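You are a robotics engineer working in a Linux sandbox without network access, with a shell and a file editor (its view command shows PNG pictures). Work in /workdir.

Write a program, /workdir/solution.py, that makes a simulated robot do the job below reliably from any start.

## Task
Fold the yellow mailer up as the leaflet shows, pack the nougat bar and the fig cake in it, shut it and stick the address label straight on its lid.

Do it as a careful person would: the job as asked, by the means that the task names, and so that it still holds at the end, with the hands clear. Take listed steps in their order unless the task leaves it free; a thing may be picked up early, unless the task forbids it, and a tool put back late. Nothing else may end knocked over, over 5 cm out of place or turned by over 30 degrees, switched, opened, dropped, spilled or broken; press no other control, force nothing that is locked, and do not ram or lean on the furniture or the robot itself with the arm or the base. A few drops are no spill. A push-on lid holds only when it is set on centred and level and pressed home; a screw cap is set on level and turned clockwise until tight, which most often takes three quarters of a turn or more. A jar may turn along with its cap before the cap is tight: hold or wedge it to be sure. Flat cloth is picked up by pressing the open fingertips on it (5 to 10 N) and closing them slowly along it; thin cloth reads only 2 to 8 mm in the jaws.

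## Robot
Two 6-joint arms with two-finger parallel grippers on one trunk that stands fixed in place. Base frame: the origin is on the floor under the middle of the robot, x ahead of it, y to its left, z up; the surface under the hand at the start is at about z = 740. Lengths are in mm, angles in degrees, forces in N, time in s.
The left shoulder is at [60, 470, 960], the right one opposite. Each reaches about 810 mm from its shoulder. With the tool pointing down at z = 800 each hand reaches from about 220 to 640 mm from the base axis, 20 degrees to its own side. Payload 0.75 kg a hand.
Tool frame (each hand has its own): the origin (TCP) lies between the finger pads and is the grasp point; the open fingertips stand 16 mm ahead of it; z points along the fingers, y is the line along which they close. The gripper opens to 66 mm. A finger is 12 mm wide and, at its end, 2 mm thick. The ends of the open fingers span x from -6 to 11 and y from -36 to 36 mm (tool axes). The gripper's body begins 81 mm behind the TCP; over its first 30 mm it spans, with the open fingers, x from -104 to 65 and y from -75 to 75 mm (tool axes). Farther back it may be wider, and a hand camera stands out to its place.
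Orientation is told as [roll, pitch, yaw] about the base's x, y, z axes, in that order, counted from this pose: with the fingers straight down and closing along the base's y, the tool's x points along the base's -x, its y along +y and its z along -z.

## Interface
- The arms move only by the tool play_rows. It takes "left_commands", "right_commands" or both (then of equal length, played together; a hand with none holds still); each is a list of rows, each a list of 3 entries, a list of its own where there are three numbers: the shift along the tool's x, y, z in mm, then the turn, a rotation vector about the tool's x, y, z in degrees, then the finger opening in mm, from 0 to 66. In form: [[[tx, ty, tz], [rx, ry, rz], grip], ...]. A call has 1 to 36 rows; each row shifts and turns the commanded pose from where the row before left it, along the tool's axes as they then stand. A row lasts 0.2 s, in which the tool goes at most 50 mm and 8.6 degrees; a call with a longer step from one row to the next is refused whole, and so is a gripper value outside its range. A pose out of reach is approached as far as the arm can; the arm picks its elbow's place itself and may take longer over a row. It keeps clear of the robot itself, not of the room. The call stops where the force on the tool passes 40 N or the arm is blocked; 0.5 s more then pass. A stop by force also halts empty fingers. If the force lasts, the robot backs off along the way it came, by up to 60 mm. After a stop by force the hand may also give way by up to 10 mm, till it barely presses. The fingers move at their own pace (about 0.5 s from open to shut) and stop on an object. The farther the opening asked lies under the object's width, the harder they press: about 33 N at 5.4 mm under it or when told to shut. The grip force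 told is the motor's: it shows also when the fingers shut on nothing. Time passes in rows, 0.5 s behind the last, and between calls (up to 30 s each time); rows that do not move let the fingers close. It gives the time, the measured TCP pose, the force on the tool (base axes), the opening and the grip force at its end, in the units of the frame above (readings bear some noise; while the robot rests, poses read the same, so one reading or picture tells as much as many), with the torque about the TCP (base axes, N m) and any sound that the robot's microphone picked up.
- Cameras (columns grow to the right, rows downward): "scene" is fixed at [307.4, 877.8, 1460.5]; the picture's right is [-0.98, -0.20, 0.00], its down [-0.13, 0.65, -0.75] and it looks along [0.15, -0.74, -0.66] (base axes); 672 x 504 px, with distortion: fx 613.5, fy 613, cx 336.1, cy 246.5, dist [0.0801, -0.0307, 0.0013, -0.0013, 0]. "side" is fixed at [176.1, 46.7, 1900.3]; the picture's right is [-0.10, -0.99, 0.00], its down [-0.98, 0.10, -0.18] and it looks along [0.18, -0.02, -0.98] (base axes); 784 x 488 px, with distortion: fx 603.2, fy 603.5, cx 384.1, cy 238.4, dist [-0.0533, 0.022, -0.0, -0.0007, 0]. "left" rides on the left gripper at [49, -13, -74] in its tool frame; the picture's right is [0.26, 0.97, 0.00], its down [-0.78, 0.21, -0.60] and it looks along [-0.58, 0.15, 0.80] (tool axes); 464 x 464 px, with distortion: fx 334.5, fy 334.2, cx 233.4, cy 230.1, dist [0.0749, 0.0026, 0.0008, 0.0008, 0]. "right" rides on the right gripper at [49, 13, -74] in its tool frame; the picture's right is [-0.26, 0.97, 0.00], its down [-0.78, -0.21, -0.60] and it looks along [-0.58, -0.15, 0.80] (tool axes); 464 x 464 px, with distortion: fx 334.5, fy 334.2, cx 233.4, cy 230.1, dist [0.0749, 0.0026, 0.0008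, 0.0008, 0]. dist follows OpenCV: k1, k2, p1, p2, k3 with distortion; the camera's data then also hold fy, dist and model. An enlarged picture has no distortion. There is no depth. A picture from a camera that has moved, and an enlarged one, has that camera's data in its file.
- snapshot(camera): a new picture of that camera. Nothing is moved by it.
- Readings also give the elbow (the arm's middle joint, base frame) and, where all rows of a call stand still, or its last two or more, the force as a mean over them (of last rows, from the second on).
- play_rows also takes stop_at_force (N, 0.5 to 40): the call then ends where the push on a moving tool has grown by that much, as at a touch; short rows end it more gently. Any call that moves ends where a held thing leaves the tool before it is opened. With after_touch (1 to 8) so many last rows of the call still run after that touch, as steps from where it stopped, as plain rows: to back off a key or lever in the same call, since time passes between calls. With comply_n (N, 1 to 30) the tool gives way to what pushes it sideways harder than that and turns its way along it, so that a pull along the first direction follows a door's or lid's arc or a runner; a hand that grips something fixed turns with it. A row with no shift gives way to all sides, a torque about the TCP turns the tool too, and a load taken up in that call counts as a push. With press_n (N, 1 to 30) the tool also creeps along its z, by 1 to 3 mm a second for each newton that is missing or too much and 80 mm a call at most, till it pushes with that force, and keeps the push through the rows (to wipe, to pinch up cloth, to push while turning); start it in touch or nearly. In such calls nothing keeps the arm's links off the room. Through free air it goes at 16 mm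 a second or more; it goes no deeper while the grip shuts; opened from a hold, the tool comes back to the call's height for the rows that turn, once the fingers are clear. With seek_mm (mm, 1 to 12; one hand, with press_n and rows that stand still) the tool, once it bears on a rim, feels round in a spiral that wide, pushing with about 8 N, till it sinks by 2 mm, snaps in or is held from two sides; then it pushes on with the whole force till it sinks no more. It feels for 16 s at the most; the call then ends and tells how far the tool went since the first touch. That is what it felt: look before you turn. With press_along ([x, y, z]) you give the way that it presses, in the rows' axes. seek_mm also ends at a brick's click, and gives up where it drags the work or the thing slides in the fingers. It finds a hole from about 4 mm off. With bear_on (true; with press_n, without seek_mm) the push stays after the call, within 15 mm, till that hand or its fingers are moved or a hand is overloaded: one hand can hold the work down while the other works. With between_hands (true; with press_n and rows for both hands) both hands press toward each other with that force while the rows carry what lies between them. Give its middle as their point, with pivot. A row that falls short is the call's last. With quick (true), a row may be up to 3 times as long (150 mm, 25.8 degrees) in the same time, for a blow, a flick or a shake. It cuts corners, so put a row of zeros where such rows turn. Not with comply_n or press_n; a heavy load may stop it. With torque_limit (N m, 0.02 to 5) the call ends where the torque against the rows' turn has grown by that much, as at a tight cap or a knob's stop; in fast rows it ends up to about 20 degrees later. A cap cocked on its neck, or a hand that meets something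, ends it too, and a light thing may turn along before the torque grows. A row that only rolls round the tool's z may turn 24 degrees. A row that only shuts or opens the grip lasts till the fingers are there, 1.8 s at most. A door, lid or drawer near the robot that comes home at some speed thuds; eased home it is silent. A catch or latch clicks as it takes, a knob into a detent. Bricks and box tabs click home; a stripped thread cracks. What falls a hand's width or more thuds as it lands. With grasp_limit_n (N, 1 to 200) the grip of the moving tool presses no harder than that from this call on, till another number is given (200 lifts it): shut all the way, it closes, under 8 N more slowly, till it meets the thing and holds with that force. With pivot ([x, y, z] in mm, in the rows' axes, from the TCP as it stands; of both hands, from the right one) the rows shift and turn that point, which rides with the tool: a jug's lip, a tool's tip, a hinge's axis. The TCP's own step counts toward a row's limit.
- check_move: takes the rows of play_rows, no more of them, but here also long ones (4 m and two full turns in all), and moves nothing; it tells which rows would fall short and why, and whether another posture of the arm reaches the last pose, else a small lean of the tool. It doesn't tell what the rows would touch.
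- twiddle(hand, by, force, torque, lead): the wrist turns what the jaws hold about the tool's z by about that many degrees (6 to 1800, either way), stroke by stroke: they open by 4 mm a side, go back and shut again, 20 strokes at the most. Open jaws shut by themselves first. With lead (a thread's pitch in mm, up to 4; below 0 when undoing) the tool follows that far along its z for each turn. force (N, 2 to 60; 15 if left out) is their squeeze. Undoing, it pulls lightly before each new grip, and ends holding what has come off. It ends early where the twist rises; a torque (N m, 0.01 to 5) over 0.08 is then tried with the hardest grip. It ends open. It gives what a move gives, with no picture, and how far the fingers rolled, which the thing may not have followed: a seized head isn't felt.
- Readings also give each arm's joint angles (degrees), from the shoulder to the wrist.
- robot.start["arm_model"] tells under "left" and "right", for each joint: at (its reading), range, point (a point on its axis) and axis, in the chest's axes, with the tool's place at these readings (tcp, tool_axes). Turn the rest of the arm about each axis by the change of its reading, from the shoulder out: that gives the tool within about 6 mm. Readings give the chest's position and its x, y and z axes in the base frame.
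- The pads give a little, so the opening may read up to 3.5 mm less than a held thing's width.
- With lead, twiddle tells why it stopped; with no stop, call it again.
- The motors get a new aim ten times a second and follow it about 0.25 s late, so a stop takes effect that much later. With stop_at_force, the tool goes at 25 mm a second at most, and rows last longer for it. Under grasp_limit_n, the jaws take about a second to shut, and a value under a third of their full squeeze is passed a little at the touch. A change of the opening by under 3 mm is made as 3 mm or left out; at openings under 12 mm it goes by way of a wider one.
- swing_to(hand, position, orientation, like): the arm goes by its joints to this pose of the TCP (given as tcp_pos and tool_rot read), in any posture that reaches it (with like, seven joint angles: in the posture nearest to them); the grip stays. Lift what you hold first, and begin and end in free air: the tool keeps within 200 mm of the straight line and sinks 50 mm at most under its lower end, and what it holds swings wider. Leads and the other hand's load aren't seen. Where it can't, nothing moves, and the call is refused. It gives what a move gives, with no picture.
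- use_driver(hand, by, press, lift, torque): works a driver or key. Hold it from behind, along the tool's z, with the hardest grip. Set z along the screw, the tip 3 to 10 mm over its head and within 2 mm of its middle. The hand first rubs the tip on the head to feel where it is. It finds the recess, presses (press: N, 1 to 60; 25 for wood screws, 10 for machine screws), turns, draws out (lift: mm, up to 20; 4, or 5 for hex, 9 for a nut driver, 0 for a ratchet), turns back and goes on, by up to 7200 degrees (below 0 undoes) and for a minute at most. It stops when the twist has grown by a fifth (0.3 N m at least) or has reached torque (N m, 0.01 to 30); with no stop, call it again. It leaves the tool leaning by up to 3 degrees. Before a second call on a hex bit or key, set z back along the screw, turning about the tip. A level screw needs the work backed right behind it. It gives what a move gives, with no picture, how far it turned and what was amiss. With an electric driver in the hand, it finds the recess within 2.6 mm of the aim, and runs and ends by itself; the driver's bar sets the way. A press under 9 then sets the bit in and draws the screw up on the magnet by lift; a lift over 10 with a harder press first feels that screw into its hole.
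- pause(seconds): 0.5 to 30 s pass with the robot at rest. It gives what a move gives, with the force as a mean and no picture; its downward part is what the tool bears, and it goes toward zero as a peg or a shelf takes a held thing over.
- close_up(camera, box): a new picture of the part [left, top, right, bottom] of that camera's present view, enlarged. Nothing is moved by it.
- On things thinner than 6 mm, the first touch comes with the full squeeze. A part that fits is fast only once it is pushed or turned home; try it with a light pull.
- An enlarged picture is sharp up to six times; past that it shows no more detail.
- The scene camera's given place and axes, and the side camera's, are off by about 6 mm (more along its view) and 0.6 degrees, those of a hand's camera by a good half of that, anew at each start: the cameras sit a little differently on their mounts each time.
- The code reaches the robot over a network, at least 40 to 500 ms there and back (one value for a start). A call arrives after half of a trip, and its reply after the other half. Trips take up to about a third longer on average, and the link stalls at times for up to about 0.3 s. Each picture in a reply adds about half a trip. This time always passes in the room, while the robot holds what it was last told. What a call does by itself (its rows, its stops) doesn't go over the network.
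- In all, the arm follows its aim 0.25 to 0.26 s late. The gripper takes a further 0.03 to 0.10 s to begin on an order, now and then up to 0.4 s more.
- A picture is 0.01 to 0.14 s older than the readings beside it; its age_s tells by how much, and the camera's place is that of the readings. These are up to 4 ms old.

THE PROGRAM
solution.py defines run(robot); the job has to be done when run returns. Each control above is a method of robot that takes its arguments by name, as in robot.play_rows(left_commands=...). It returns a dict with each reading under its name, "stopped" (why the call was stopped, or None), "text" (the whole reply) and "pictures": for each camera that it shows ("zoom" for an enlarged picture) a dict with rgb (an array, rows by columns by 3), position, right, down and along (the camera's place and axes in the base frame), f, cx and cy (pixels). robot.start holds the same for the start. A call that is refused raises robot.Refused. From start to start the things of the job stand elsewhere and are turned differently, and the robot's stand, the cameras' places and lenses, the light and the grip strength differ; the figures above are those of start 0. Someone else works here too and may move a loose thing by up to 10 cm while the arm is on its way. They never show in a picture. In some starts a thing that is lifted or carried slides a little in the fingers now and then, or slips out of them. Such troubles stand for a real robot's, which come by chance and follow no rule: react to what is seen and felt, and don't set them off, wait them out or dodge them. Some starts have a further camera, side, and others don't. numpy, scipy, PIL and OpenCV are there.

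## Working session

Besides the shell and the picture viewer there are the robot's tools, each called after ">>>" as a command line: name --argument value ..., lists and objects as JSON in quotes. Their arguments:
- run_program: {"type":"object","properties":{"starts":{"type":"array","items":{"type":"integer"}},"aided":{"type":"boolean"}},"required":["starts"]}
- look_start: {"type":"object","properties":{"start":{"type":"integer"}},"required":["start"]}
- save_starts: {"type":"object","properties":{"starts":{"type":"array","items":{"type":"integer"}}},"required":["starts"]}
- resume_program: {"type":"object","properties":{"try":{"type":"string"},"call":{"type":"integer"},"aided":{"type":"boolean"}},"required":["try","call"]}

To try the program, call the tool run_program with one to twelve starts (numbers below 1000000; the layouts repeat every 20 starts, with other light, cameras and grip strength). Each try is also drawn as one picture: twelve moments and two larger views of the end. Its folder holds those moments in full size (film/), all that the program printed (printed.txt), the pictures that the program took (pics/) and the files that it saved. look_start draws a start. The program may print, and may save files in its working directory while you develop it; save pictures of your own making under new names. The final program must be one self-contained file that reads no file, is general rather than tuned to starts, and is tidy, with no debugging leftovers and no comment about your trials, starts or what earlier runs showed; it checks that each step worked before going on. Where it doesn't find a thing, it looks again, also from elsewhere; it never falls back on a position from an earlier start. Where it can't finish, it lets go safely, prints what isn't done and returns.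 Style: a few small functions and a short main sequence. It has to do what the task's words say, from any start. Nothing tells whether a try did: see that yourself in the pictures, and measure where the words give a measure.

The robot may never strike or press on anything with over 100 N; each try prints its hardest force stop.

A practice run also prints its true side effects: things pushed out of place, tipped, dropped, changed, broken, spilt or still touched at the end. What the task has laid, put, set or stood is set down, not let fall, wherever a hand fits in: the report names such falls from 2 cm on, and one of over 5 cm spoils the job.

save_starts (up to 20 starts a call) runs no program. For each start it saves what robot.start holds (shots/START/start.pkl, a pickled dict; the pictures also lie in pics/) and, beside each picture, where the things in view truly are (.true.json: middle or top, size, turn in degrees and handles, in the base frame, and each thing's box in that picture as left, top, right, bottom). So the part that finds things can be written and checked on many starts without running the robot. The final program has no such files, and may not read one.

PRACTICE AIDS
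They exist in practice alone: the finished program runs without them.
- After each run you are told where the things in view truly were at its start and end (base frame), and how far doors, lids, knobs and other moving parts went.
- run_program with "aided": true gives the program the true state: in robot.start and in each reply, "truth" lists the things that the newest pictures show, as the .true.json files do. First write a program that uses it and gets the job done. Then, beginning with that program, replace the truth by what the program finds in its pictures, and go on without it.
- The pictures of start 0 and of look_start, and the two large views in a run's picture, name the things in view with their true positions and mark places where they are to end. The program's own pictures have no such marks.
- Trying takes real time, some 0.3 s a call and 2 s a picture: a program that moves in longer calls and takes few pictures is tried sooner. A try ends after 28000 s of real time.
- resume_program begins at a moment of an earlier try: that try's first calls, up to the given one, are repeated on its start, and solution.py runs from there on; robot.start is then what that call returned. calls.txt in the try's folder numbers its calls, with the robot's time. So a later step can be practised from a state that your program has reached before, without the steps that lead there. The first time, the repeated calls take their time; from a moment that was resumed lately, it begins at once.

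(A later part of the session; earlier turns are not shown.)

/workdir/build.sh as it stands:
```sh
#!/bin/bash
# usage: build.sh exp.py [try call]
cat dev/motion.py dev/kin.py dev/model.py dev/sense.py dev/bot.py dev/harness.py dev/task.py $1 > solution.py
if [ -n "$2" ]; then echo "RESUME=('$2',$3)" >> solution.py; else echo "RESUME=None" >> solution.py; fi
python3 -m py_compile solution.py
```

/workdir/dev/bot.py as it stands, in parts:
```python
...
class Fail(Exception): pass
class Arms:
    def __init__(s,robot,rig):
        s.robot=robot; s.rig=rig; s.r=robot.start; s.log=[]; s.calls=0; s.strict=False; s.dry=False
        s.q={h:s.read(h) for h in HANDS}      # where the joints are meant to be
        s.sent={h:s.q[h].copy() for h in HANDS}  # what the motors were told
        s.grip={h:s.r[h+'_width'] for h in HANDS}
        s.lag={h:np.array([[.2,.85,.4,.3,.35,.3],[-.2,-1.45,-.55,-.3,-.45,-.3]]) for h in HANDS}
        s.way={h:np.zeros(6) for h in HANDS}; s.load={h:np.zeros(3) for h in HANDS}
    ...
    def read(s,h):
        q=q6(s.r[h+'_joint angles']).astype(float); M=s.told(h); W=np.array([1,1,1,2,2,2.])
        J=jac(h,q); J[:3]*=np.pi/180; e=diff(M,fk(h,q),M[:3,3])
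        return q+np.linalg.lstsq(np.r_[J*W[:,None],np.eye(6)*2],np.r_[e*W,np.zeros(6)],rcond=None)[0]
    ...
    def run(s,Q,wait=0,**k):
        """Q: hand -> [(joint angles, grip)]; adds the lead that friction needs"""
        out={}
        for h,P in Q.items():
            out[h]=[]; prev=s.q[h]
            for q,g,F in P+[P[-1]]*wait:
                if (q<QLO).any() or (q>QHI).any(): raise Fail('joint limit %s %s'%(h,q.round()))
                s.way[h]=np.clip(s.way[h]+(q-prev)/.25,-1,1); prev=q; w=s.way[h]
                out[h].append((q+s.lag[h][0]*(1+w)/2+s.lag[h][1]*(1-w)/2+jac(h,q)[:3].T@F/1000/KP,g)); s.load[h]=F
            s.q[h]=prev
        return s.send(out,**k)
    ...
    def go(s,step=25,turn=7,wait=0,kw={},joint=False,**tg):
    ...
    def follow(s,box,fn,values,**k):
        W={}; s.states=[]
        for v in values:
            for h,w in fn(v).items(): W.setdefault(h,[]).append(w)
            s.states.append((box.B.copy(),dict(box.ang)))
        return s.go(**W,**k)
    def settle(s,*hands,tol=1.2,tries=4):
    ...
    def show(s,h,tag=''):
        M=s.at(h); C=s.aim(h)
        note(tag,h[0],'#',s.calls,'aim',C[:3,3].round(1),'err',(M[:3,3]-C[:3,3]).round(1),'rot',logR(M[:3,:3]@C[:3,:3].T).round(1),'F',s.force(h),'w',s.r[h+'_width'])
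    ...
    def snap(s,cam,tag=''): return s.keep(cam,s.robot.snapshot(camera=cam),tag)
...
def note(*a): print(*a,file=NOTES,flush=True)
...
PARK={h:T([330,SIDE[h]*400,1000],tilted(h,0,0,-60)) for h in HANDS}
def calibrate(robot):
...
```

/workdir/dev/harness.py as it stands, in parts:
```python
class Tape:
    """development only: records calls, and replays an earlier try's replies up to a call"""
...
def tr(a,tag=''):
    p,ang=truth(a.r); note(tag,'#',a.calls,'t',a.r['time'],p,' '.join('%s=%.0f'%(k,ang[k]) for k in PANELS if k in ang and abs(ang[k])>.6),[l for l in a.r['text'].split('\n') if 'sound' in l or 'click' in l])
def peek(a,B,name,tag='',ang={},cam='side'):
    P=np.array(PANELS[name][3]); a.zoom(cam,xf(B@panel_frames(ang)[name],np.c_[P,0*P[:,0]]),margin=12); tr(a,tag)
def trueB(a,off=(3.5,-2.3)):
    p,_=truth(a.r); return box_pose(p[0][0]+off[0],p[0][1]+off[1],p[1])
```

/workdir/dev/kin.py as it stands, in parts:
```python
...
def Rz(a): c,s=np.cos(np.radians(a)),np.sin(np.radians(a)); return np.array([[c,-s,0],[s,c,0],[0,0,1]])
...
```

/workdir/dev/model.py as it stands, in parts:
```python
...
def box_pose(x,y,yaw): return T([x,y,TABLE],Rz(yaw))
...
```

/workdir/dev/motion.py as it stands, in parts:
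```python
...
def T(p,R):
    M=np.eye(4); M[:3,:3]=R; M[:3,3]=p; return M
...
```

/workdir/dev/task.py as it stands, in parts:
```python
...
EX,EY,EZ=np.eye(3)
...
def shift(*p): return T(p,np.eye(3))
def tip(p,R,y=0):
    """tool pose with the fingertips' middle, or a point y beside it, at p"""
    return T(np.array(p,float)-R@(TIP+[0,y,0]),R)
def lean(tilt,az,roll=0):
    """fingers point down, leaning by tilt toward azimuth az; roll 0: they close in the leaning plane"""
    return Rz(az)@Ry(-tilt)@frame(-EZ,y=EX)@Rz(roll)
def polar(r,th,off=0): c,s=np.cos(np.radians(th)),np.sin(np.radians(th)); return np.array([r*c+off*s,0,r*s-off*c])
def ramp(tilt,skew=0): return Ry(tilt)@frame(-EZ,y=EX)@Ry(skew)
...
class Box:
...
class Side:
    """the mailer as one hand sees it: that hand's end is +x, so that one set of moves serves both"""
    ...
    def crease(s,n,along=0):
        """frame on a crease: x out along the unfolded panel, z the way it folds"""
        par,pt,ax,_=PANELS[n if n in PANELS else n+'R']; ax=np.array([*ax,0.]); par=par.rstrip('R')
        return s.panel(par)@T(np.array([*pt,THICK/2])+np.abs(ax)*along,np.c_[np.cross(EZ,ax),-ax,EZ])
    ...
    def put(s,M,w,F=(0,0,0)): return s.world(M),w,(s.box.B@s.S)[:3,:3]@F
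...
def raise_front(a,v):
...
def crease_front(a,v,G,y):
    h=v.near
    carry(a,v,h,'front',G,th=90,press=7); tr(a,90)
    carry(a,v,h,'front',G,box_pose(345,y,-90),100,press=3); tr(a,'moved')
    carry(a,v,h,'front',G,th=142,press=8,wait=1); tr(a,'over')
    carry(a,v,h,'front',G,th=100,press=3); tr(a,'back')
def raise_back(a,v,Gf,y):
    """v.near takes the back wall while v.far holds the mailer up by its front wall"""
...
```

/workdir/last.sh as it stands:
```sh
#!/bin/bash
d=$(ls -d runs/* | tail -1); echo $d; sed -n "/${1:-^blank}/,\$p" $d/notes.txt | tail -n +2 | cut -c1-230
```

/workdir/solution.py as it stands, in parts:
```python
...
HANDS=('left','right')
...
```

```bash
cd /workdir; cat dev/sense.py dev/clear.py dev/dry.py; cat exp/e10.py; ls runs; ls runs/025*
```

```text
from scipy.optimize import least_squares
def find_blank(cams,px=5.):
    """coarse pose of the flat blank from the fixed cameras"""
    X,Y=np.meshgrid(np.arange(-150,950,px),np.arange(-550,650,px),indexing='ij')
    P=np.stack([X,Y,0*X+TABLE+THICK],-1); vote=np.zeros(X.shape,np.float32)
    for c in cams:
        uv=c.project(P); C=sample(cv2.GaussianBlur(c.rgb,(0,0),1),uv).astype(np.float32)
        seen=(uv>0).all(-1)&(uv[...,0]<c.w)&(uv[...,1]<c.h)
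        vote+=seen*((yellowness(C)>.24)*1.-((C[...,1]>C[...,0]*1.25)&(C[...,1]>35)))
    best=(-1e9,); k=int(310/px)
    for yaw in range(0,360,3):
        t=np.zeros((2*k+1,2*k+1),np.float32)
        for v in PANELS.values():
            q=np.array(v[3])@Rz(yaw)[:2,:2].T/px+k
            cv2.fillPoly(t,[np.round(q[:,::-1]*16).astype(np.int32)],1,shift=4)
        m=cv2.matchTemplate(vote,t,cv2.TM_CCORR); i,j=np.unravel_index(m.argmax(),m.shape)
        if m[i,j]>best[0]: best=(m[i,j],X[i+k,j+k],Y[i+k,j+k],yaw)
    return np.array(best[1:],float),best[0]*px*px
def sag(h,q):
    M,P,A=chain(h,q); pts=[(P[1]+P[2])/2,(P[2]+P[3])/2,P[3]+M[:3,2]*85]
    return np.array([sum(np.cross(p-P[j],[0,0,-.0085])@A[j] for p in pts[k:]) for j,k in enumerate((0,0,1,2,2,2))])
ARM_SD=np.r_[1.5,1.5,1.5,4,2,3, 0,.08,.08,.2,.3,0, 6,6,6,.5,.5,.5, 3,3,3,.35,.35,.35]
def diff(A,B,c):
    E=A@np.linalg.inv(B); return np.r_[xf(E,c)-c,logR(E[:3,:3])]
def pose6(x): return T(x[:3],rv(x[3:6]))
class Rig:
    """where the hands and cameras truly are, given their readings"""
    def __init__(s,start,blank):
        s.arm={h:np.zeros(24) for h in HANDS}; s.blank=blank
        s.fixed={n:Cam(p).told for n,p in start['pictures'].items() if n not in HANDS}; s.told=dict(s.fixed)
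        s.views=[]; s.fixed_views=[]
    def tool(s,h,q,x=None,g=None):
        x=s.arm[h] if x is None else x
        g=sag(h,q) if g is None else g
        return nudge(fk(h,q+x[:6]+x[6:12]*g),x[12:18],np.array([350,0,800.]))
    def joints(s,h,M,near=None):
        N=M
        for _ in range(4):
            q=ik(h,N,near)
            if q is None: return None
            near=q; N=N@np.linalg.inv(s.tool(h,q))@M
        return ik(h,N,near)
    def camera(s,h,q,mount,x=None,g=None):
        x=s.arm[h] if x is None else x
        return s.tool(h,q,x,g)@nudge(mount,x[18:24])
    def solve(s):
        def res(y):
            B=box_pose(*y[:3]); o=[y[3:27],y[27:51]]; x={'left':y[3:27]*ARM_SD,'right':y[27:51]*ARM_SD}
            for h,q,g,mount,rel,c,W in s.views:
                o.append(W@diff(np.linalg.inv(B)@s.camera(h,q,mount,x[h],g),rel,c))
            for n,rel in s.fixed_views:
                o.append(diff(B@rel,s.told[n],s.told[n][:3,3])/[8,8,10,.6,.6,.6])
            return np.concatenate(o)
        y=np.r_[s.blank,s.arm['left']/(ARM_SD+1e-9),s.arm['right']/(ARM_SD+1e-9)]
        r=least_squares(res,y,loss='soft_l1',f_scale=2,max_nfev=12); y=r.x
        s.blank=y[:3]; s.arm={'left':y[3:27]*ARM_SD,'right':y[27:51]*ARM_SD}
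        for n,rel in s.fixed_views: s.fixed[n]=box_pose(*y[:3])@rel
        return r
    def add_fixed(s,n,pic):
        c=Cam(pic); B=box_pose(*s.blank); k=c.f[0]/600
        pose,i=fit_camera(c,B,s.fixed[n],reaches=(12*k,8*k,5,3,3),sig=(20,1.5),pivot=B[:3,3])
        s.fixed_views.append((n,np.linalg.inv(B)@pose)); return i
    def add_view(s,h,q,M,pic):
        c=Cam(pic); mount=np.linalg.inv(M)@c.told; B=box_pose(*s.blank); Bi=np.linalg.inv(B)
        pose,i=fit_camera(c,B,s.camera(h,q,mount),pivot=M[:3,3],reaches=(30,20,10,5,3),sig=(20,5))
        if i['n']>40 and i['n']>.8*i['all']:
            A=np.kron(np.eye(2),Bi[:3,:3]); cov=A@i['cov']@A.T+np.diag([.5,.5,.5,.1,.1,.1])**2
            s.views.append((h,q,sag(h,q),mount,Bi@pose,xf(Bi,M[:3,3]),np.linalg.cholesky(np.linalg.inv(cov)).T))
        return i
from scipy.spatial import ConvexHull, cKDTree
def _box(x,y,z): return np.array([[a,b,c] for a in x for b in y for c in z],float)
def parts(h,w):
    P={}
    for s in (1,-1):
        f=[(x,s*(w/2+y),z) for z,xs,t in ((15,(-3,8),2),(-38,(-24,21),24),(-55,(-28,29),26)) for x in xs for y in (0,t)]
        P['finger%+d'%s]=np.array(f,float)
        P['root%+d'%s]=_box((-21,21),(s*(w/2+3),s*(w/2+28)),(-55,-78))
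    P['rail']=_box((-28,22),(-76,76),(-77,-100))
    P['motor']=_box((-40,14),(-25,25),(-87,-137))
    P['cam']=_box((22,64),(-13*SIDE[h]-10,-13*SIDE[h]+10),(-73,-95))
    P['dummy']=np.array([(x,y,z) for x,z in ((-40,-117),(-62,-116),(-105,-97),(-115,-120),(-72,-139),(-40,-135)) for y in (-22,22)],float)
    P['wrist']=_box((-30,30),(-30,30),(-137,-230))
    return P
_C={}
def _surf(V,d):
    H=ConvexHull(V); o=[]
    for s in H.simplices:
        a,b,c=V[s]; n=int(max(np.linalg.norm(a-b),np.linalg.norm(a-c),np.linalg.norm(b-c))/d)+1
        o+=[a+(b-a)*i/n+(c-a)*j/n for i in range(n+1) for j in range(n+1-i)]
    o=np.array(o); return o[np.unique(np.round(o/d*1.6),axis=0,return_index=True)[1]]
def hand_pts(h,w):
    k=(h,round(w))
    if k not in _C:
        P=parts(h,round(w)); S={n:np.r_[V,_surf(V,3 if 'fing' in n else 6)] for n,V in P.items()}
        _C[k]=np.concatenate(list(S.values())),np.concatenate([[n]*len(v) for n,v in S.items()])
    return _C[k]
def arm_pts(h,M):
    q=ik(h,M)
    if q is None: return np.zeros((0,3))
    _,P,_=chain(h,q); return np.linspace(P[3],P[2],16)
def poly_dist(P,poly):
    A=np.array(poly,float); Bv=np.roll(A,-1,0); D=Bv-A
    t=np.clip(((P[:,None]-A)*D).sum(-1)/((D*D).sum(-1)+1e-9),0,1); d=np.linalg.norm(P[:,None]-A-t[...,None]*D,axis=-1).min(1)
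    cr=((A[:,1]>P[:,None,1])!=(Bv[:,1]>P[:,None,1]))&(P[:,None,0]<A[:,0]+(P[:,None,1]-A[:,1])*D[:,0]/(D[:,1]+1e-12))
    return np.where(cr.sum(1)%2,-d,d)
def card_gaps(h,M,w,B,ang,near=8):
    P,N=hand_pts(h,w); W=xf(M,P); out=[]
    for n,F in panel_frames(ang).items():
        L=xf(np.linalg.inv(B@F),W); dz=np.abs(L[:,2]-THICK/2)-THICK/2; k=np.nonzero(dz<near)[0]
        if not len(k): continue
        e=poly_dist(L[k,:2],PANELS[n][3]); d=np.where(e>0,np.hypot(e,np.maximum(dz[k],0)),dz[k])
        i=d.argmin()
        if d[i]<near: out.append('%s/%s:%.0f'%(n,N[k[i]],d[i]))
    return out
def plate_gap(h,M,w):
    W=xf(M,hand_pts(h,w)[0]); return np.hypot(np.maximum(W[:,0]-172,0),np.maximum(W[:,2]-845,0)).min()
def hands_gap(Ml,wl,Mr,wr):
    A,na=hand_pts('left',wl); Bp,nb=hand_pts('right',wr); A=xf(Ml,A); Bp=xf(Mr,Bp)
    d,j=cKDTree(Bp).query(A,distance_upper_bound=80); i=d.argmin()
    best=(d[i],na[i]+'/'+nb[j[i]]) if np.isfinite(d[i]) else (80,'')
    fa,fb=arm_pts('left',Ml),arm_pts('right',Mr)
    for X,Y,r in ((fa,Bp,35),(fb,A,35),(fa,fb,70)):
        if len(X) and len(Y):
            e=cKDTree(Y).query(X)[0].min()-r
            if e<best[0]: best=(e,'forearm')
    return best
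def report(B,ang,tag='',near=8,**hands):
    s=[str(tag)]
    for h,(M,w) in hands.items():
        q=ik(h,M); bad=q is None or (q<QLO+4).any() or (q>QHI-4).any() or abs(q[4])<15
        W=xf(M,hand_pts(h,w)[0])
        s.append('%s%s %s pl%.0f zmin%.0f %s'%(h[0].upper(),'!!' if bad else '',None if q is None else q.round().astype(int),min(99,plate_gap(h,M,w)),W[:,2].min()-TABLE,' '.join(card_gaps(h,M,w,B,ang,near))))
    if len(hands)==2: s.append('hands %.0f %s'%hands_gap(*hands['left'],*hands['right']))
    print(' | '.join(s))
def render(B,ang,hands={},eye=(-.3,.6,.75),size=420,span=420,mid=None,extra=[]):
    z=-unit(eye); x=unit(np.cross(z,[0,0,1]) if abs(z[2])<.999 else [0,-1,0]); y=np.cross(z,x); Rv=np.array([x,y,z])
    mid=xf(B,[0,20,60]) if mid is None else np.array(mid); k=size/span
    im=np.full((size,size,3),(120,130,70),np.uint8); Z=np.full((size,size),1e9); gx,gy=np.meshgrid(np.arange(size),np.arange(size))
    def face(V,col,edge=False):
        U=(V-mid)@Rv.T; U[:,:2]=U[:,:2]*k+size/2; n=np.cross(V[1]-V[0],V[-1]-V[0]); 
        if len(V)>3: n=sum(np.cross(V[i]-V[0],V[i+1]-V[0]) for i in range(1,len(V)-1))
        n=n/(np.linalg.norm(n)+1e-9); nv=Rv@n
        if abs(nv[2])<.02: return
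        m=np.zeros((size,size),np.uint8); pts=np.round(U[:,:2]).astype(np.int32); cv2.fillPoly(m,[pts],1)
        if edge: cv2.polylines(m,[pts],True,2)
        d=U[0,2]-((gx-U[0,0])*nv[0]+(gy-U[0,1])*nv[1])/k/nv[2]; s=(m>0)&(d<Z+(m==2)*.5); Z[s]=d[s]
        im[s]=np.array(col)*(.5+.5*abs(n@unit([.3,.5,.8]))); im[s&(m==2)]=(0,60,90)
    for n,F in panel_frames(ang).items():
        P=np.array(PANELS[n][3]); face(xf(B@F,np.c_[P,np.full(len(P),THICK/2)]),(40,210,250),True)
    solids=[(xf(M,V),(200,120,120) if h=='left' else (120,120,220)) for h,(M,w) in hands.items() for V in parts(h,w).values()]
    for V,col in solids+[(_box((60,172),(-400,400),(820,845)),(60,60,60))]+extra:
        for s in ConvexHull(V).simplices: face(V[s],col)
    return im
def sheet(ims,cols=3,name='a.png'):
    ims=list(ims); ims+=[ims[0]*0]*(-len(ims)%cols); cv2.imwrite(name,np.vstack([np.hstack(ims[i:i+cols]) for i in range(0,len(ims),cols)]))
class IdealRig:
    def tool(s,h,q): return fk(h,q)
    def joints(s,h,M,near=None): return ik(h,M,near)
class Dry(Arms):
    """kinematic dry run: prints the least gaps of each call"""
    def __init__(s,box):
        s.rig=IdealRig(); s.box=box; s.calls=0; s.q={h:ik(h,PARK[h]) for h in HANDS}; s.grip={h:66 for h in HANDS}; s.load={h:np.zeros(3) for h in HANDS}
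        s.states=None; s.ims=[]; s.r={'left_gripper_force':30,'right_gripper_force':30,'text':''}; s.eye=(-.5,.6,.7); s.near=6; s.quiet=False; s.dry=True
    def read(s,h): return s.q[h]
    def settle(s,*a,**k): pass
    def show(s,*a): pass
    def snap(s,*a): pass
    def zoom(s,*a,**k): pass
    def run(s,Q,wait=0,**k):
        s.calls+=1; n=len(next(iter(Q.values()))); G={}; pl=99; hg=(99,''); zm={h:99 for h in Q}; qs={h:np.array([r[0] for r in Q[h]]) for h in Q}
        for i in range(n):
            for h in Q: s.q[h],s.grip[h],s.load[h]=Q[h][i]
            if s.quiet: continue
            B,ang=(s.box.B,s.box.ang) if s.states is None else s.states[s.rowsof[i]]
            if s.states is not None and i+1<n and s.rowsof[i+1]==s.rowsof[i]: continue
            M={h:fk(h,s.q[h]) for h in HANDS}
            for h in HANDS:
                w=s.grip[h]
                for g in card_gaps(h,M[h],w,B,ang,s.near):
                    a,b=g.split(':'); a=h[0].upper()+':'+a; G[a]=min(G.get(a,99),int(b))
                if h in Q: pl=min(pl,plate_gap(h,M[h],w)); zm[h]=min(zm[h],xf(M[h],hand_pts(h,w)[0])[:,2].min()-TABLE)
            hg=min(hg,hands_gap(M['left'],s.grip['left'],M['right'],s.grip['right']))
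        s.states=None
        if s.quiet: return True
        o=['#%d n%d'%(s.calls,n)]
        for h in Q:
            q=qs[h]; bad=(q<QLO+3).any() or (q>QHI-3).any() or (abs(q[:,4])<13).any()
            o.append('%s%s%s z%.0f'%(h[0].upper(),'!!' if bad else '',str(q[-1].round().astype(int)).replace('  ',' '),zm[h])+(' j5min %.0f j2max %.0f'%(abs(q[:,4]).min(),q[:,1].max()) if bad else ''))
        if pl<40: o.append('PLATE %.0f'%pl)
        if hg[0]<30: o.append('HANDS %.0f %s'%hg)
        print(' '.join(o),' '.join('%s:%d'%kv for kv in G.items()))
        return True
    def pic(s,eye=None,**k): s.ims.append(render(s.box.B,s.box.ang,{h:(fk(h,s.q[h]),s.grip[h]) for h in HANDS},eye or s.eye,**{'size':340,**k}))
def tr(a,tag=''):
    if not a.quiet: print('   --',tag)
def look(a,box,*k,**kw): pass
def note(*a): pass
def main(robot):
    rig,a=calibrate(robot); B=box_pose(*rig.blank); a.snap('side')
    Rl=lean(20,0,180); Rr=lean(20,180,0)
    two=lambda B,z:dict(left=(tip(B,[-85,0,z],Rl),0),right=(tip(B,[85,0,z],Rr),0))
    a.go(joint=True,step=40,**two(B,50))
    a.go(**two(B,10)); a.settle('left','right')
    a.go(step=6,**two(B,-2))
    B=box_pose(440,0,-87); a.go(step=4,turn=1,**two(B,-2)); tr(a,'slow')
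    a.go(**two(B,50)); B=trueB(a); peek(a,B,'front')
    Rl=lean(35,15,180); W=30; Z=np.array([0,0,1.])
    for name,tilt,N,hp in [('B',20,8,15),('E',10,13,20)]:
        B=trueB(a); H=hinge(B,'front',35); R=ramp(tilt,-10); low=1+2*np.sin(np.radians(tilt)); u=H[:3,0]
        Q=lambda u,z,F=0*Z:(pad(H,[u,0,z+low-1.4],R,W),W,F)
        P=lambda r,th,off=0,N=0,Tn=0:(pad(H,polar(r,th,off),R,W),W,H[:3,:3]@polar(-N,th,-Tn))
        a.go(joint=True,step=40,left=(tip(B,[30,0,30],Rl),0),right=Q(65,30))
        a.go(left=tip(B,[30,0,10],Rl),right=Q(65,8)); a.settle('left','right',tries=2)
        a.go(step=4,left=[tip(B,[30,0,3],Rl),(None,0,-hp*Z)],right=Q(65,0,-2*Z)); a.show('left',name); a.show('right'); tr(a,'down')
        a.go(step=3,left=[(None,0,-hp*Z+u*6),(tip(B,[30,-9,3],Rl),0,-hp*Z+u*6)]); a.show('left'); a.show('right'); tr(a,'drag')
        H=H@T([5.5,0,0],np.eye(3))
        a.go(right=Q(59.5,0,-N*u-Z)); a.show('right'); tr(a,'load')
        for ths in ((2,5),(7,10),(15,20),(25,30),(35,40),(45,50),(55,60)):
            a.go(step=8,wait=2,right=[P(59.5,t,0,N,3) for t in ths]); a.show('right'); tr(a,ths)
            if truth(a.r)[1]['front']<1: break
        a.go(step=8,right=[P(72,55),P(72,30)]); tr(a,'rel')
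        if truth(a.r)[1]['front']>12: break
        a.go(step=10,right=Q(75,30)); a.go(left=tip(B,[30,-9,30],Rl)); tr(a,'end')
    else: return
    a.go(step=6,right=[P(70,5),P(56,7)]); tr(a,'under')
    a.go(step=6,wait=2,right=[P(56-t/6,t) for t in (20,30,40,50,60)]); tr(a,60); a.show('right')
    for th in (75,90,105,120):
        a.go(step=6,wait=2,right=[P(47,t,1.4) for t in (th-15,th)]); tr(a,th); a.show('right')
        a.go(step=6,right=[P(47,t,1.4) for t in (th-20,th-45)]); tr(a,'rel')
    a.r=a.robot.pause(seconds=20); tr(a,'later')
002_start0
003_start0
004_start11
005_start11
006_start11
006_start15
007_start11
008_start11
009_start11
010_start11
011_start11
012_start11
013_start11
014_start11
015_start11
016_start11
017_start11
018_start11
019_start11
020_start11
021_start11
022_start11
023_start11
024_start11
025_start11
calls.txt
film
film.png
notes.txt
printed.txt
solution.py
tape.pkl
```

View /workdir/start0/pics/000_scene.png

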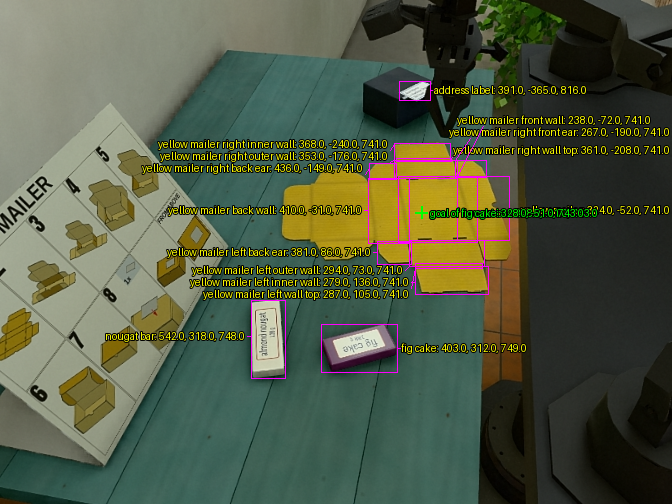

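```bash
cd /workdir; cat > exp/p0.py <<'E'
def prefix0(robot):
    rig,a=calibrate(robot); B=box_pose(*rig.blank); a.snap('side')
    Rl=lean(20,0,180); Rr=lean(20,180,0)
    two=lambda B,z:dict(left=(B@tip([-85,0,z],Rl),0),right=(B@tip([85,0,z],Rr),0))
    a.go(joint=True,step=40,**two(B,50))
    a.go(**two(B,10)); a.settle('left','right')
    a.go(step=6,**two(B,-2))
    B=box_pose(438,33,-90); a.go(step=4,turn=1,**two(B,-2)); tr(a,'slow')
    a.go(**two(B,50)); a.go(joint=True,step=40,**PARK); a.snap('side'); tr(a,'dragged')
    box=Box(trueB(a)); a.strict=True
    return a,box,Side(box,-1),Side(box,1)
E
cat > exp/e15.py <<'E'
def main(robot):
    a,box,L,R=prefix0(robot)
    G=raise_front(a,L); a.snap('scene'); crease_front(a,L,G,30); a.snap('side'); tr(a,'creased'); note(box.B[:3,3])
    Gb=raise_back(a,R,G,30); a.snap('scene'); a.snap('side'); tr(a,'end'); note(box.B[:3,3])
E
sed -i 's#dev/task.py \$1#dev/task.py exp/p0.py $1#' build.sh; ./build.sh exp/e15.py 007_start11 38
```

```text
(no output)
```

>>> resume_program --try "007_start11" --call 38 --aided true

```text
start 11: the program ran to its end; ended at 183 s after 50 calls; force stops 0; side effects: sweets box is still touched; picture: runs/026_start11/film.png
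truly, at the start (base frame, mm): yellow mailer middle [333.0, -6.0, 741.0], turned -96.0 degrees; nougat bar middle [501.0, 412.0, 748.0], turned 69.0 degrees; yellow mailer inside top [337.0, -7.0, 743.0], turned -96.0 degrees; fig cake middle [291.0, 330.0, 749.0], turned 147.0 degrees; address label middle [477.0, -396.0, 816.0], turned -68.0 degrees; yellow mailer left inner wall middle [353.0, 186.0, 741.0], turned to 0.0 degrees (shut 90.0, open 0.0); yellow mailer left wall top middle [349.0, 154.0, 741.0], turned to 0.0 degrees (shut 90.0, open 0.0); yellow mailer left outer wall middle [346.0, 121.0, 741.0], turned to -0.0 degrees (shut 90.0, open 0.0); yellow mailer left back ear middle [432.0, 105.0, 741.0], turned to 0.0 degrees (shut 90.0, open 0.0); yellow mailer right outer wall middle [319.0, -134.0, 741.0], turned to -0.0 degrees (shut 90.0, open 0.0); yellow mailer right wall top middle [316.0, -166.0, 741.0], turned to 0.0 degrees (shut 90.0, open 0.0); yellow mailer right back ear middle [407.0, -136.0, 741.0], turned to 0.0 degrees (shut 90.0, open 0.0); yellow mailer left front ear middle [258.0, 123.0, 741.0], turned to -0.0 degrees (shut 90.0, open 0.0); yellow mailer right inner wall middle [313.0, -198.0, 741.0], turned to 0.0 degrees (shut 90.0, open 0.0); yellow mailer right front ear middle [233.0, -118.0, 741.0], turned to -0.0 degrees (shut 90.0, open 0.0); yellow mailer back wall middle [421.0, -16.0, 741.0], turned to -0.0 degrees (shut 90.0, open 0.0)
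truly, at the end (base frame, mm): yellow mailer middle [413.0, 30.0, 741.0], turned -95.0 degrees; nougat bar middle [501.0, 412.0, 748.0], turned 69.0 degrees; yellow mailer inside top [417.0, 30.0, 743.0], turned -95.0 degrees; fig cake middle [291.0, 330.0, 749.0], turned 147.0 degrees; address label middle [477.0, -396.0, 816.0], turned -68.0 degrees; yellow mailer right back ear middle [489.0, -98.0, 742.0], turned to 0.1 degrees (shut 90.0, open 0.0); yellow mailer right outer wall middle [402.0, -97.0, 742.0], turned to 0.1 degrees (shut 90.0, open 0.0); yellow mailer right wall top middle [399.0, -130.0, 742.0], turned to 0.0 degrees (shut 90.0, open 0.0); yellow mailer back wall middle [502.0, 23.0, 741.0], turned to -0.0 degrees (shut 90.0, open 0.0); yellow mailer right inner wall middle [396.0, -162.0, 742.0], turned to 0.0 degrees (shut 90.0, open 0.0); yellow mailer right front ear middle [316.0, -82.0, 742.0], turned to 0.0 degrees (shut 90.0, open 0.0); yellow mailer right lid wing middle [579.0, -94.0, 742.0], turned to 0.0 degrees (shut 90.0, open 0.0); yellow mailer front wall middle [325.0, 38.0, 742.0], turned to 0.0 degrees (shut 90.0, open 0.0); yellow mailer lid middle [588.0, 15.0, 742.0], turned to 0.0 degrees (shut 90.0, open 0.0); yellow mailer left back ear middle [511.0, 143.0, 742.0], turned to 0.0 degrees (shut 90.0, open 0.0); yellow mailer left outer wall middle [425.0, 158.0, 742.0], turned to 0.0 degrees (shut 90.0, open 0.0)
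truly, parts that move: yellow mailer left inner wall turns from 90 (shut) to 0 (open) degrees: 0 at the start, 0 to 0 on the way, -0 at the end; yellow mailer left wall top turns from 90 (shut) to 0 (open) degrees: 0 at the start, 0 to 0 on the way, -0 at the end; yellow mailer left outer wall turns from 90 (shut) to 0 (open) degrees: -0 at the start, -0 to -0 on the way, 0 at the end; yellow mailer left back ear turns from 90 (shut) to 0 (open) degrees: 0 at the start, 0 to 0 on the way, 0 at the end; yellow mailer right outer wall turns from 90 (shut) to 0 (open) degrees: -0 at the start, -0 to 0.1 on the way, 0.1 at the end; yellow mailer right wall top turns from 90 (shut) to 0 (open) degrees: 0 at the start, 0 to 0 on the way, 0 at the end; yellow mailer right back ear turns from 90 (shut) to 0 (open) degrees: 0 at the start, 0 to 0.1 on the way, 0.1 at the end; yellow mailer left front ear turns from 90 (shut) to 0 (open) degrees: -0 at the start, -0 to -0 on the way, 0 at the end
```

```bash
cd /workdir; ./last.sh
```

```text
runs/026_start11
slow # 46 t 96.0 ([420.0, 29.0, 741.0], -95.0, 0)  []
dragged # 49 t 101.8 ([420.0, 29.0, 742.0], -95.0, 0)  []
down # 54 t 113.9 ([421.0, 31.0, 741.0], -95.0, 0)  []
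drag # 55 t 115.5 ([415.0, 30.0, 741.0], -95.0, 0)  []
lifted # 57 t 120.2 ([416.0, 30.0, 741.0], -95.0, 0)  []
let go # 58 t 122.7 ([416.0, 31.0, 741.0], -95.0, 0)  []
under # 59 t 123.9 ([416.0, 31.0, 741.0], -95.0, 0)  []
pushed # 60 t 126.2 ([415.0, 31.0, 741.0], -95.0, 0)  []
pinched # 62 t 130.5 ([415.0, 31.0, 741.0], -95.0, 0)  []
90 # 67 t 142.9 ([413.0, 30.0, 742.0], -95.0, 0)  []
moved # 68 t 145.0 ([413.0, 30.0, 742.0], -95.0, 0)  []
over # 69 t 148.1 ([413.0, 30.0, 741.0], -95.0, 0)  []
back # 70 t 150.9 ([413.0, 30.0, 742.0], -95.0, 0)  []
creased # 71 t 150.9 ([413.0, 30.0, 742.0], -95.0, 0)  []
[345.  30. 740.]
tipped # 72 t 154.0 ([413.0, 30.0, 742.0], -95.0, 0)  []
around # 78 t 163.8 ([413.0, 30.0, 742.0], -95.0, 0)  []
shut # 79 t 165.2 ([413.0, 30.0, 742.0], -95.0, 0)  []
open # 80 t 166.9 ([413.0, 30.0, 742.0], -95.0, 0)  []
alone # 82 t 171.8 ([413.0, 30.0, 742.0], -95.0, 0)  []
down # 83 t 173.9 ([413.0, 30.0, 742.0], -95.0, 0)  []
90 # 84 t 179.0 ([413.0, 30.0, 742.0], -95.0, 0)  []
over # 85 t 180.9 ([413.0, 30.0, 742.0], -95.0, 0)  []
back # 86 t 182.7 ([413.0, 30.0, 741.0], -95.0, 0)  []
end # 88 t 182.7 ([413.0, 30.0, 741.0], -95.0, 0)  []
[400.  30. 740.]
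```

```bash
cd /workdir; cat > replay.sh <<'E'
#!/bin/bash
# replay.sh RUNDIR : runs the present solution.py on the tape of that try, offline
cd /workdir/tmp; python3 - <<P
exec(open('/workdir/solution.py').read())
class Fake:
    Refused=Exception; start=None
    def __getattr__(s,n): raise Fail('end of tape')
RESUME=('$1',100000)
t=Tape(Fake(),RESUME)
try: main(t)
except Fail as e: print('FAIL',e)
P
sed -n "/${2:-^blank}/,\$p" notes.txt | tail -n +2 | cut -c1-230
E
chmod +x replay.sh
python3 - <<'E'
s=open('dev/harness.py').read()
s=s.replace("if 'sound' in l or 'click' in l])","if 'sound' in l or 'click' in l] or '')\n    if VERBOSE:\n        for h in HANDS:\n            if h in a.moved: a.show(h,'   ')")
s="VERBOSE=True\n"+s
open('dev/harness.py','w').write(s)
s=open('dev/bot.py').read()
s=s.replace("        out={}\n        for h,P in Q.items():","        out={}; s.moved=list(Q)\n        for h,P in Q.items():").replace("s.dry=False","s.dry=False; s.moved=[]")
open('dev/bot.py','w').write(s)
E
./build.sh exp/e15.py; ./replay.sh 026_start11 | head -24; sed -n '/^E /,/^60/p' runs/019_start11/notes.txt | cut -c1-200 | head -30
```

```text
slow # 46 t 96.0 ([420.0, 29.0, 741.0], -95.0, 0)  
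    l # 46 aim [440.5 123.  751.6] err [-0.7 -4.5  5.2] rot [-0.3 -0.2 -0.8] F [-10.    5.9  11.4] w 0.0
    r # 46 aim [440.5 -57.  751.6] err [0.3 3.1 5.7] rot [0.2 0.  0.7] F [-12.7  -9.6   7.7] w 0.0
dragged # 49 t 101.8 ([420.0, 29.0, 742.0], -95.0, 0)  
    l # 49 aim [ 330.  400. 1000.] err [ 0.2 -0.4  2.3] rot [-0.5 -0.5  0. ] F [ 8.5 -3.1  0.9] w 0.0
    r # 49 aim [ 330. -400. 1000.] err [0.  1.1 3.2] rot [ 1.  -0.4 -0. ] F [8.4 3.  2. ] w 0.0
down # 54 t 113.9 ([421.0, 31.0, 741.0], -95.0, 0)  
    l # 54 aim [314.3  66.4 758.5] err [-0.1  1.6 -0.1] rot [ 0.5 -0.1 -0.4] F [-7.3 14.3 15. ] w 30.6
    r # 54 aim [433.2  46.3 754.1] err [ 1.8 -0.4  2.5] rot [ 0.1 -0.1  0. ] F [-2.4 -2.2 29.4] w 0.0
drag # 55 t 115.5 ([415.0, 30.0, 741.0], -95.0, 0)  
    r # 55 aim [423.8  47.1 754.1] err [ 5.4 -2.   2.6] rot [ 0.  -0.1  0.3] F [15.   6.3 15.5] w 0.0
lifted # 57 t 120.2 ([416.0, 30.0, 741.0], -95.0, 0)  
    l # 57 aim [339.5  64.2 807.2] err [13.   9.6 -6.5] rot [ 1.2 -0.3  0.7] F [-3.   2.4 -4.3] w 29.9
let go # 58 t 122.7 ([416.0, 31.0, 741.0], -95.0, 0)  
    l # 58 aim [309.5  66.8 773.3] err [ 1.8  2.2 -1. ] rot [ 0.3 -0.5 -0.2] F [ 0.8 -1.3  5.1] w 29.9
under # 59 t 123.9 ([416.0, 31.0, 741.0], -95.0, 0)  
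    l # 59 aim [320.2  65.9 770.9] err [9.1 2.  1.1] rot [ 0.1 -0.9  0.3] F [-6.1  8.4  2. ] w 29.9
pushed # 60 t 126.2 ([415.0, 31.0, 741.0], -95.0, 0)  
    l # 60 aim [358.1  62.6 801.8] err [5.8 2.1 0.2] rot [ 0.2 -0.4 -0. ] F [-7.   8.2  1.3] w 29.9
pinched # 62 t 130.5 ([415.0, 31.0, 741.0], -95.0, 0)  
    l # 62 aim [347.6  63.5 783.9] err [5.7 1.  0.8] rot [ 0.1 -0.9 -0. ] F [0.8 0.  0.1] w 0.0
90 # 67 t 142.9 ([413.0, 30.0, 742.0], -95.0, 0)  
    l # 67 aim [361.4  62.3 786.1] err [ -1.3   3.9 -11.5] rot [ 1.3  0.8 -0.5] F [-7.5  9.6  2.1] w 0.0
moved # 68 t 145.0 ([413.0, 30.0, 742.0], -95.0, 0)  
E l # 65 aim [415.4 -20.6 754.9] err [-0.3  0.5  0.2] rot [ 0.3 -0.2 -0.1] F [-9.6 12.1 28.6] w 0.0
 r # 65 aim [303.1 -32.4 758.4] err [-0.8 -2.7  0.2] rot [-0.7  0.1  0.1] F [ -6.1 -12.9  15.6] w 30.3
down # 65 t 124.7 ([413.0, 2.0, 741.0], -91.0, 0)  []
 l # 66 aim [406.4 -20.5 754.9] err [3.6 1.9 0.1] rot [ 0.2 -0.1 -0.1] F [14.7 -9.  14.1] w 0.0
 r # 66 aim [303.1 -32.4 758.4] err [-0.9 -2.6  0.3] rot [-0.7  0.1  0.2] F [ -7.  -13.2  17.8] w 30.3
drag # 66 t 126.2 ([408.0, 3.0, 741.0], -91.0, 0)  []
 r # 67 aim [303.1 -32.4 758.4] err [ 3.4 -2.4  0.6] rot [-0.5 -0.3  0.1] F [-14.4  -5.9  11. ] w 32.0
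load # 67 t 127.4 ([408.0, 3.0, 741.0], -91.0, 0)  []
 r # 68 aim [303.3 -32.4 763.7] err [ 3.1 -2.5 -0.5] rot [-0.6 -0.2 -0.3] F [-10.    2.   -7.9] w 31.6
(2, 5) # 68 t 128.9 ([408.0, 3.0, 741.0], -91.0, 0) front=4 []
 r # 69 aim [304.  -32.4 768.8] err [ 2.8 -2.5 -1.6] rot [-0.7 -0.1 -0.2] F [-9.9  1.8 -8.2] w 31.3
(7, 10) # 69 t 130.4 ([408.0, 3.0, 741.0], -91.0, 0) front=8 []
 r # 70 aim [306.7 -32.5 778.8] err [ 1.8 -2.1 -6.1] rot [-1.1  0.3 -0.2] F [-11.9   2.4  -8.6] w 32.0
(15, 20) # 70 t 131.9 ([408.0, 3.0, 741.0], -91.0, 0) front=14 []
 r # 71 aim [311.1 -32.5 788.2] err [ 0.2 -2.2 -6. ] rot [-1.2  0.3 -0.3] F [-14.5  -0.1  -6.9] w 32.0
(25, 30) # 71 t 133.3 ([408.0, 3.0, 741.0], -91.0, 0) front=24 []
 r # 72 aim [317.  -32.6 796.7] err [-0.6 -2.2 -5.6] rot [-1.1  0.7 -0.2] F [-15.3  -1.2  -3.5] w 32.0
(35, 40) # 72 t 134.8 ([408.0, 3.0, 741.0], -91.0, 0) front=34 []
 r # 73 aim [324.4 -32.8 804.1] err [-0.5 -2.2 -3.2] rot [-1.1  0.6 -0.5] F [-13.9  -2.6  -0.7] w 31.6
(45, 50) # 73 t 136.2 ([408.0, 3.0, 741.0], -91.0, 0) front=46 []
 r # 74 aim [332.9 -32.9 810. ] err [ 1.5 -2.  -0.6] rot [-1.   0.5 -0.1] F [-14.7  -7.3   6.1] w 31.6
(55, 60) # 74 t 137.7 ([408.0, 3.0, 741.0], -91.0, 0) front=59 []
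rel # 75 t 139.8 ([408.0, 3.0, 741.0], -91.0, 0) front=27 []
under # 76 t 142.3 ([408.0, 3.0, 741.0], -91.0, 0) front=19 []
60 # 77 t 145.5 ([408.0, 3.0, 741.0], -91.0, 0) front=56 []
```

View /workdir/runs/026_start11/film.png

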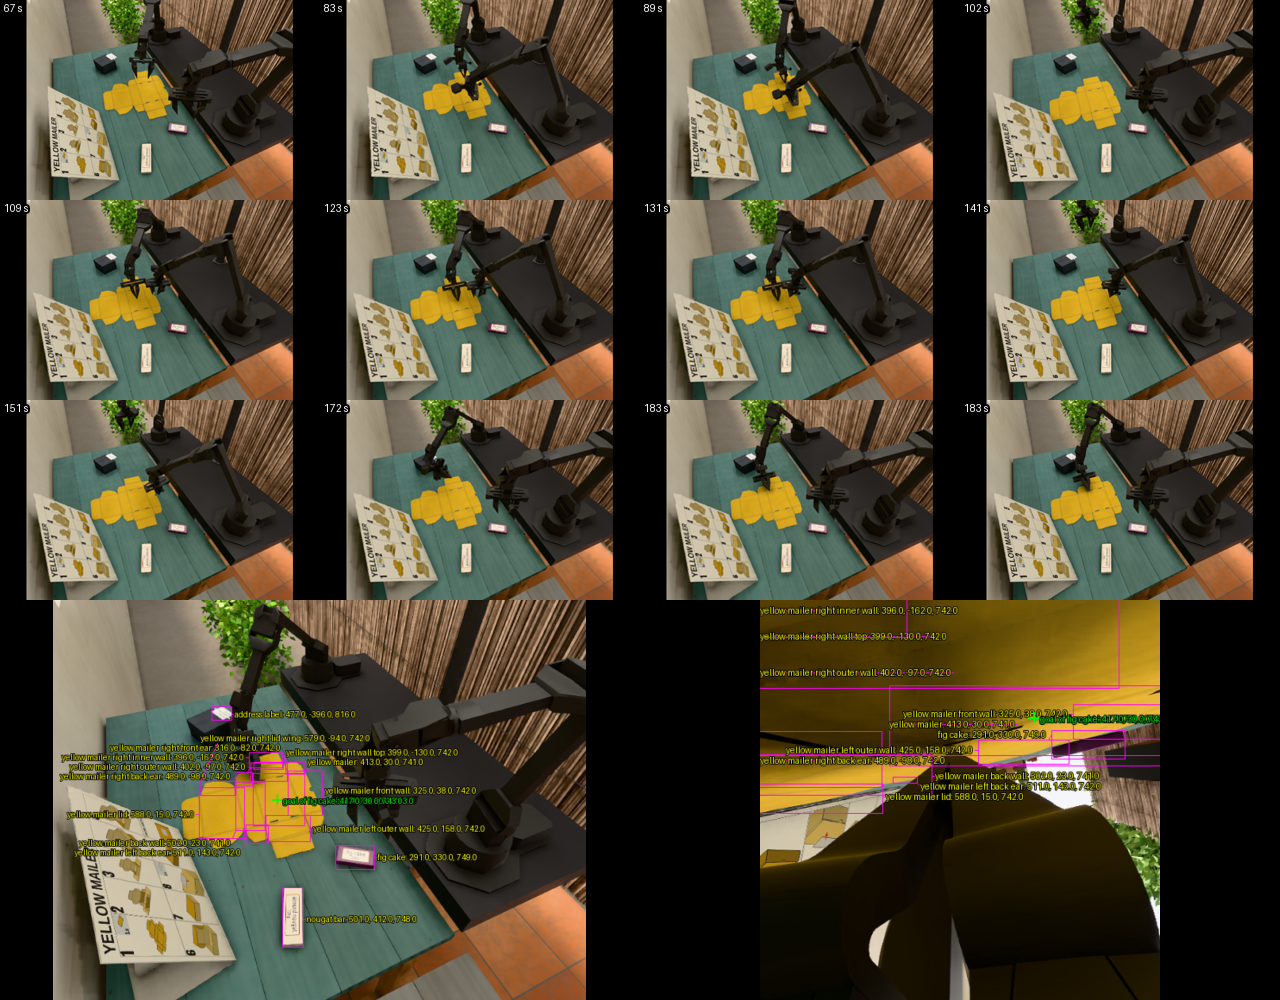

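```bash
cd /workdir
cat > exp/e16.py <<'E'
def main(robot):
    a,box,v,R=prefix0(robot); L,Hd=v.near,v.far; X=30; W=30
    peek(a,box.B,'front')
    H=v.crease('front',X); u=H[:3,0]
    hold=lambda z,F=0*EZ,y=8:v.put(tip([X,y,z],lean(31,0,90)),0,F)
    def corner(p,tilt,skew,yaw):
        R=Rz(yaw)@ramp(tilt,skew); return H@T(p-R@[-3,W/2,14.5],R)
    stand=lambda r,z,F=0*EZ:v.put(corner(np.array([r,0,z-1.4]),5,2,-8),W,F)
    def arc(th,r,N,Tn,tilt,skew,yaw,off=1.4):
        v['front']=th; return {L:v.put(corner(polar(r,th,off),tilt,skew,yaw),W,H[:3,:3]@polar(-N,th,-Tn))}
    a.go(joint=True,step=40,**{Hd:hold(35),L:stand(64.5,35)})
    a.go(**{Hd:hold(10),L:stand(64.5,8)}); a.settle(*HANDS,tries=2)
    a.go(step=4,**{Hd:[hold(3),hold(3,-20*EZ)],L:[stand(64.5,0),stand(64.5,0,-8*EZ)]}); tr(a,'down')
    a.go(step=3,**{Hd:[hold(3,6*u-20*EZ),hold(3,6*u-20*EZ,-1.5)]}); tr(a,'drag')
    box.B=box.B@shift(*u*5)
    a.go(**{L:stand(59.5,0,-12*u-2*EZ)}); tr(a,'load')
    for ks in ([(3,59.5,12,2,5,2,-8),(8,59.5,12,4,5,2,-8)],[(9,59.5,12,4,5,-22,-8)],[(9,59.5,12,4,15,-22,12)],[(15,59.5,10,5,22,-22,12),(22,59.5,8,6,22,-22,12)],
               [(30,59,8,6,22,-22,12),(40,58,6,6,22,-22,12)],[(50,56,5,6,22,-22,12),(60,52,4,6,22,-15,6)],[(72,45,0,6,18,-10,0)]):
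        a.follow(box,lambda k:arc(*k),ks,step=8,turn=4,wait=1); tr(a,ks[-1])
E
./build.sh exp/e16.py 026_start11 49
```

```text
(no output)
```

>>> resume_program --try "026_start11" --call 49 --aided true

```text
start 11: the program ran to its end; ended at 131 s after 15 calls; force stops 0; side effects: sweets box is still touched; picture: runs/027_start11/film.png
truly, at the start (base frame, mm): yellow mailer middle [333.0, -6.0, 741.0], turned -96.0 degrees; nougat bar middle [501.0, 412.0, 748.0], turned 69.0 degrees; yellow mailer inside top [337.0, -7.0, 743.0], turned -96.0 degrees; fig cake middle [291.0, 330.0, 749.0], turned 147.0 degrees; address label middle [477.0, -396.0, 816.0], turned -68.0 degrees; yellow mailer left inner wall middle [353.0, 186.0, 741.0], turned to 0.0 degrees (shut 90.0, open 0.0); yellow mailer left wall top middle [349.0, 154.0, 741.0], turned to 0.0 degrees (shut 90.0, open 0.0); yellow mailer left outer wall middle [346.0, 121.0, 741.0], turned to -0.0 degrees (shut 90.0, open 0.0); yellow mailer left back ear middle [432.0, 105.0, 741.0], turned to 0.0 degrees (shut 90.0, open 0.0); yellow mailer right outer wall middle [319.0, -134.0, 741.0], turned to -0.0 degrees (shut 90.0, open 0.0); yellow mailer right wall top middle [316.0, -166.0, 741.0], turned to 0.0 degrees (shut 90.0, open 0.0); yellow mailer right back ear middle [407.0, -136.0, 741.0], turned to 0.0 degrees (shut 90.0, open 0.0); yellow mailer left front ear middle [258.0, 123.0, 741.0], turned to -0.0 degrees (shut 90.0, open 0.0); yellow mailer right inner wall middle [313.0, -198.0, 741.0], turned to 0.0 degrees (shut 90.0, open 0.0); yellow mailer right front ear middle [233.0, -118.0, 741.0], turned to -0.0 degrees (shut 90.0, open 0.0); yellow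 mailer back wall middle [421.0, -16.0, 741.0], turned to -0.0 degrees (shut 90.0, open 0.0)
truly, at the end (base frame, mm): yellow mailer middle [416.0, 28.0, 741.0], turned -95.0 degrees; nougat bar middle [501.0, 412.0, 748.0], turned 69.0 degrees; yellow mailer inside top [420.0, 28.0, 743.0], turned -95.0 degrees; fig cake middle [291.0, 330.0, 749.0], turned 147.0 degrees; address label middle [477.0, -396.0, 816.0], turned -68.0 degrees; yellow mailer front wall middle [328.0, 36.0, 742.0], turned to 0.1 degrees (shut 90.0, open 0.0); yellow mailer back wall middle [504.0, 21.0, 742.0], turned to 0.0 degrees (shut 90.0, open 0.0); yellow mailer left front ear middle [339.0, 157.0, 742.0], turned to 0.0 degrees (shut 90.0, open 0.0); yellow mailer left outer wall middle [427.0, 156.0, 742.0], turned to 0.1 degrees (shut 90.0, open 0.0); yellow mailer left back ear middle [513.0, 141.0, 742.0], turned to 0.0 degrees (shut 90.0, open 0.0); yellow mailer left wall top middle [430.0, 189.0, 742.0], turned to -0.0 degrees (shut 90.0, open 0.0); yellow mailer right outer wall middle [405.0, -99.0, 742.0], turned to 0.0 degrees (shut 90.0, open 0.0); yellow mailer right back ear middle [492.0, -100.0, 742.0], turned to 0.0 degrees (shut 90.0, open 0.0); yellow mailer right front ear middle [318.0, -84.0, 742.0], turned to 0.0 degrees (shut 90.0, open 0.0); yellow mailer lid middle [591.0, 13.0, 742.0], turned to 0.0 degrees (shut 90.0, open 0.0); yellow mailer left inner wall middle [433.0, 221.0, 742.0], turned to -0.0 degrees (shut 90.0, open 0.0)
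truly, parts that move: yellow mailer left inner wall turns from 90 (shut) to 0 (open) degrees: 0 at the start, 0 to 0 on the way, -0 at the end; yellow mailer left wall top turns from 90 (shut) to 0 (open) degrees: 0 at the start, 0 to 0 on the way, -0 at the end; yellow mailer left outer wall turns from 90 (shut) to 0 (open) degrees: -0 at the start, -0 to 0.1 on the way, 0.1 at the end; yellow mailer left back ear turns from 90 (shut) to 0 (open) degrees: 0 at the start, 0 to 0 on the way, 0 at the end; yellow mailer right outer wall turns from 90 (shut) to 0 (open) degrees: -0 at the start, -0 to -0 on the way, 0 at the end; yellow mailer right wall top turns from 90 (shut) to 0 (open) degrees: 0 at the start, 0 to 0 on the way, -0 at the end; yellow mailer right back ear turns from 90 (shut) to 0 (open) degrees: 0 at the start, 0 to 0 on the way, 0 at the end; yellow mailer left front ear turns from 90 (shut) to 0 (open) degrees: -0 at the start, -0 to -0 on the way, 0 at the end
```

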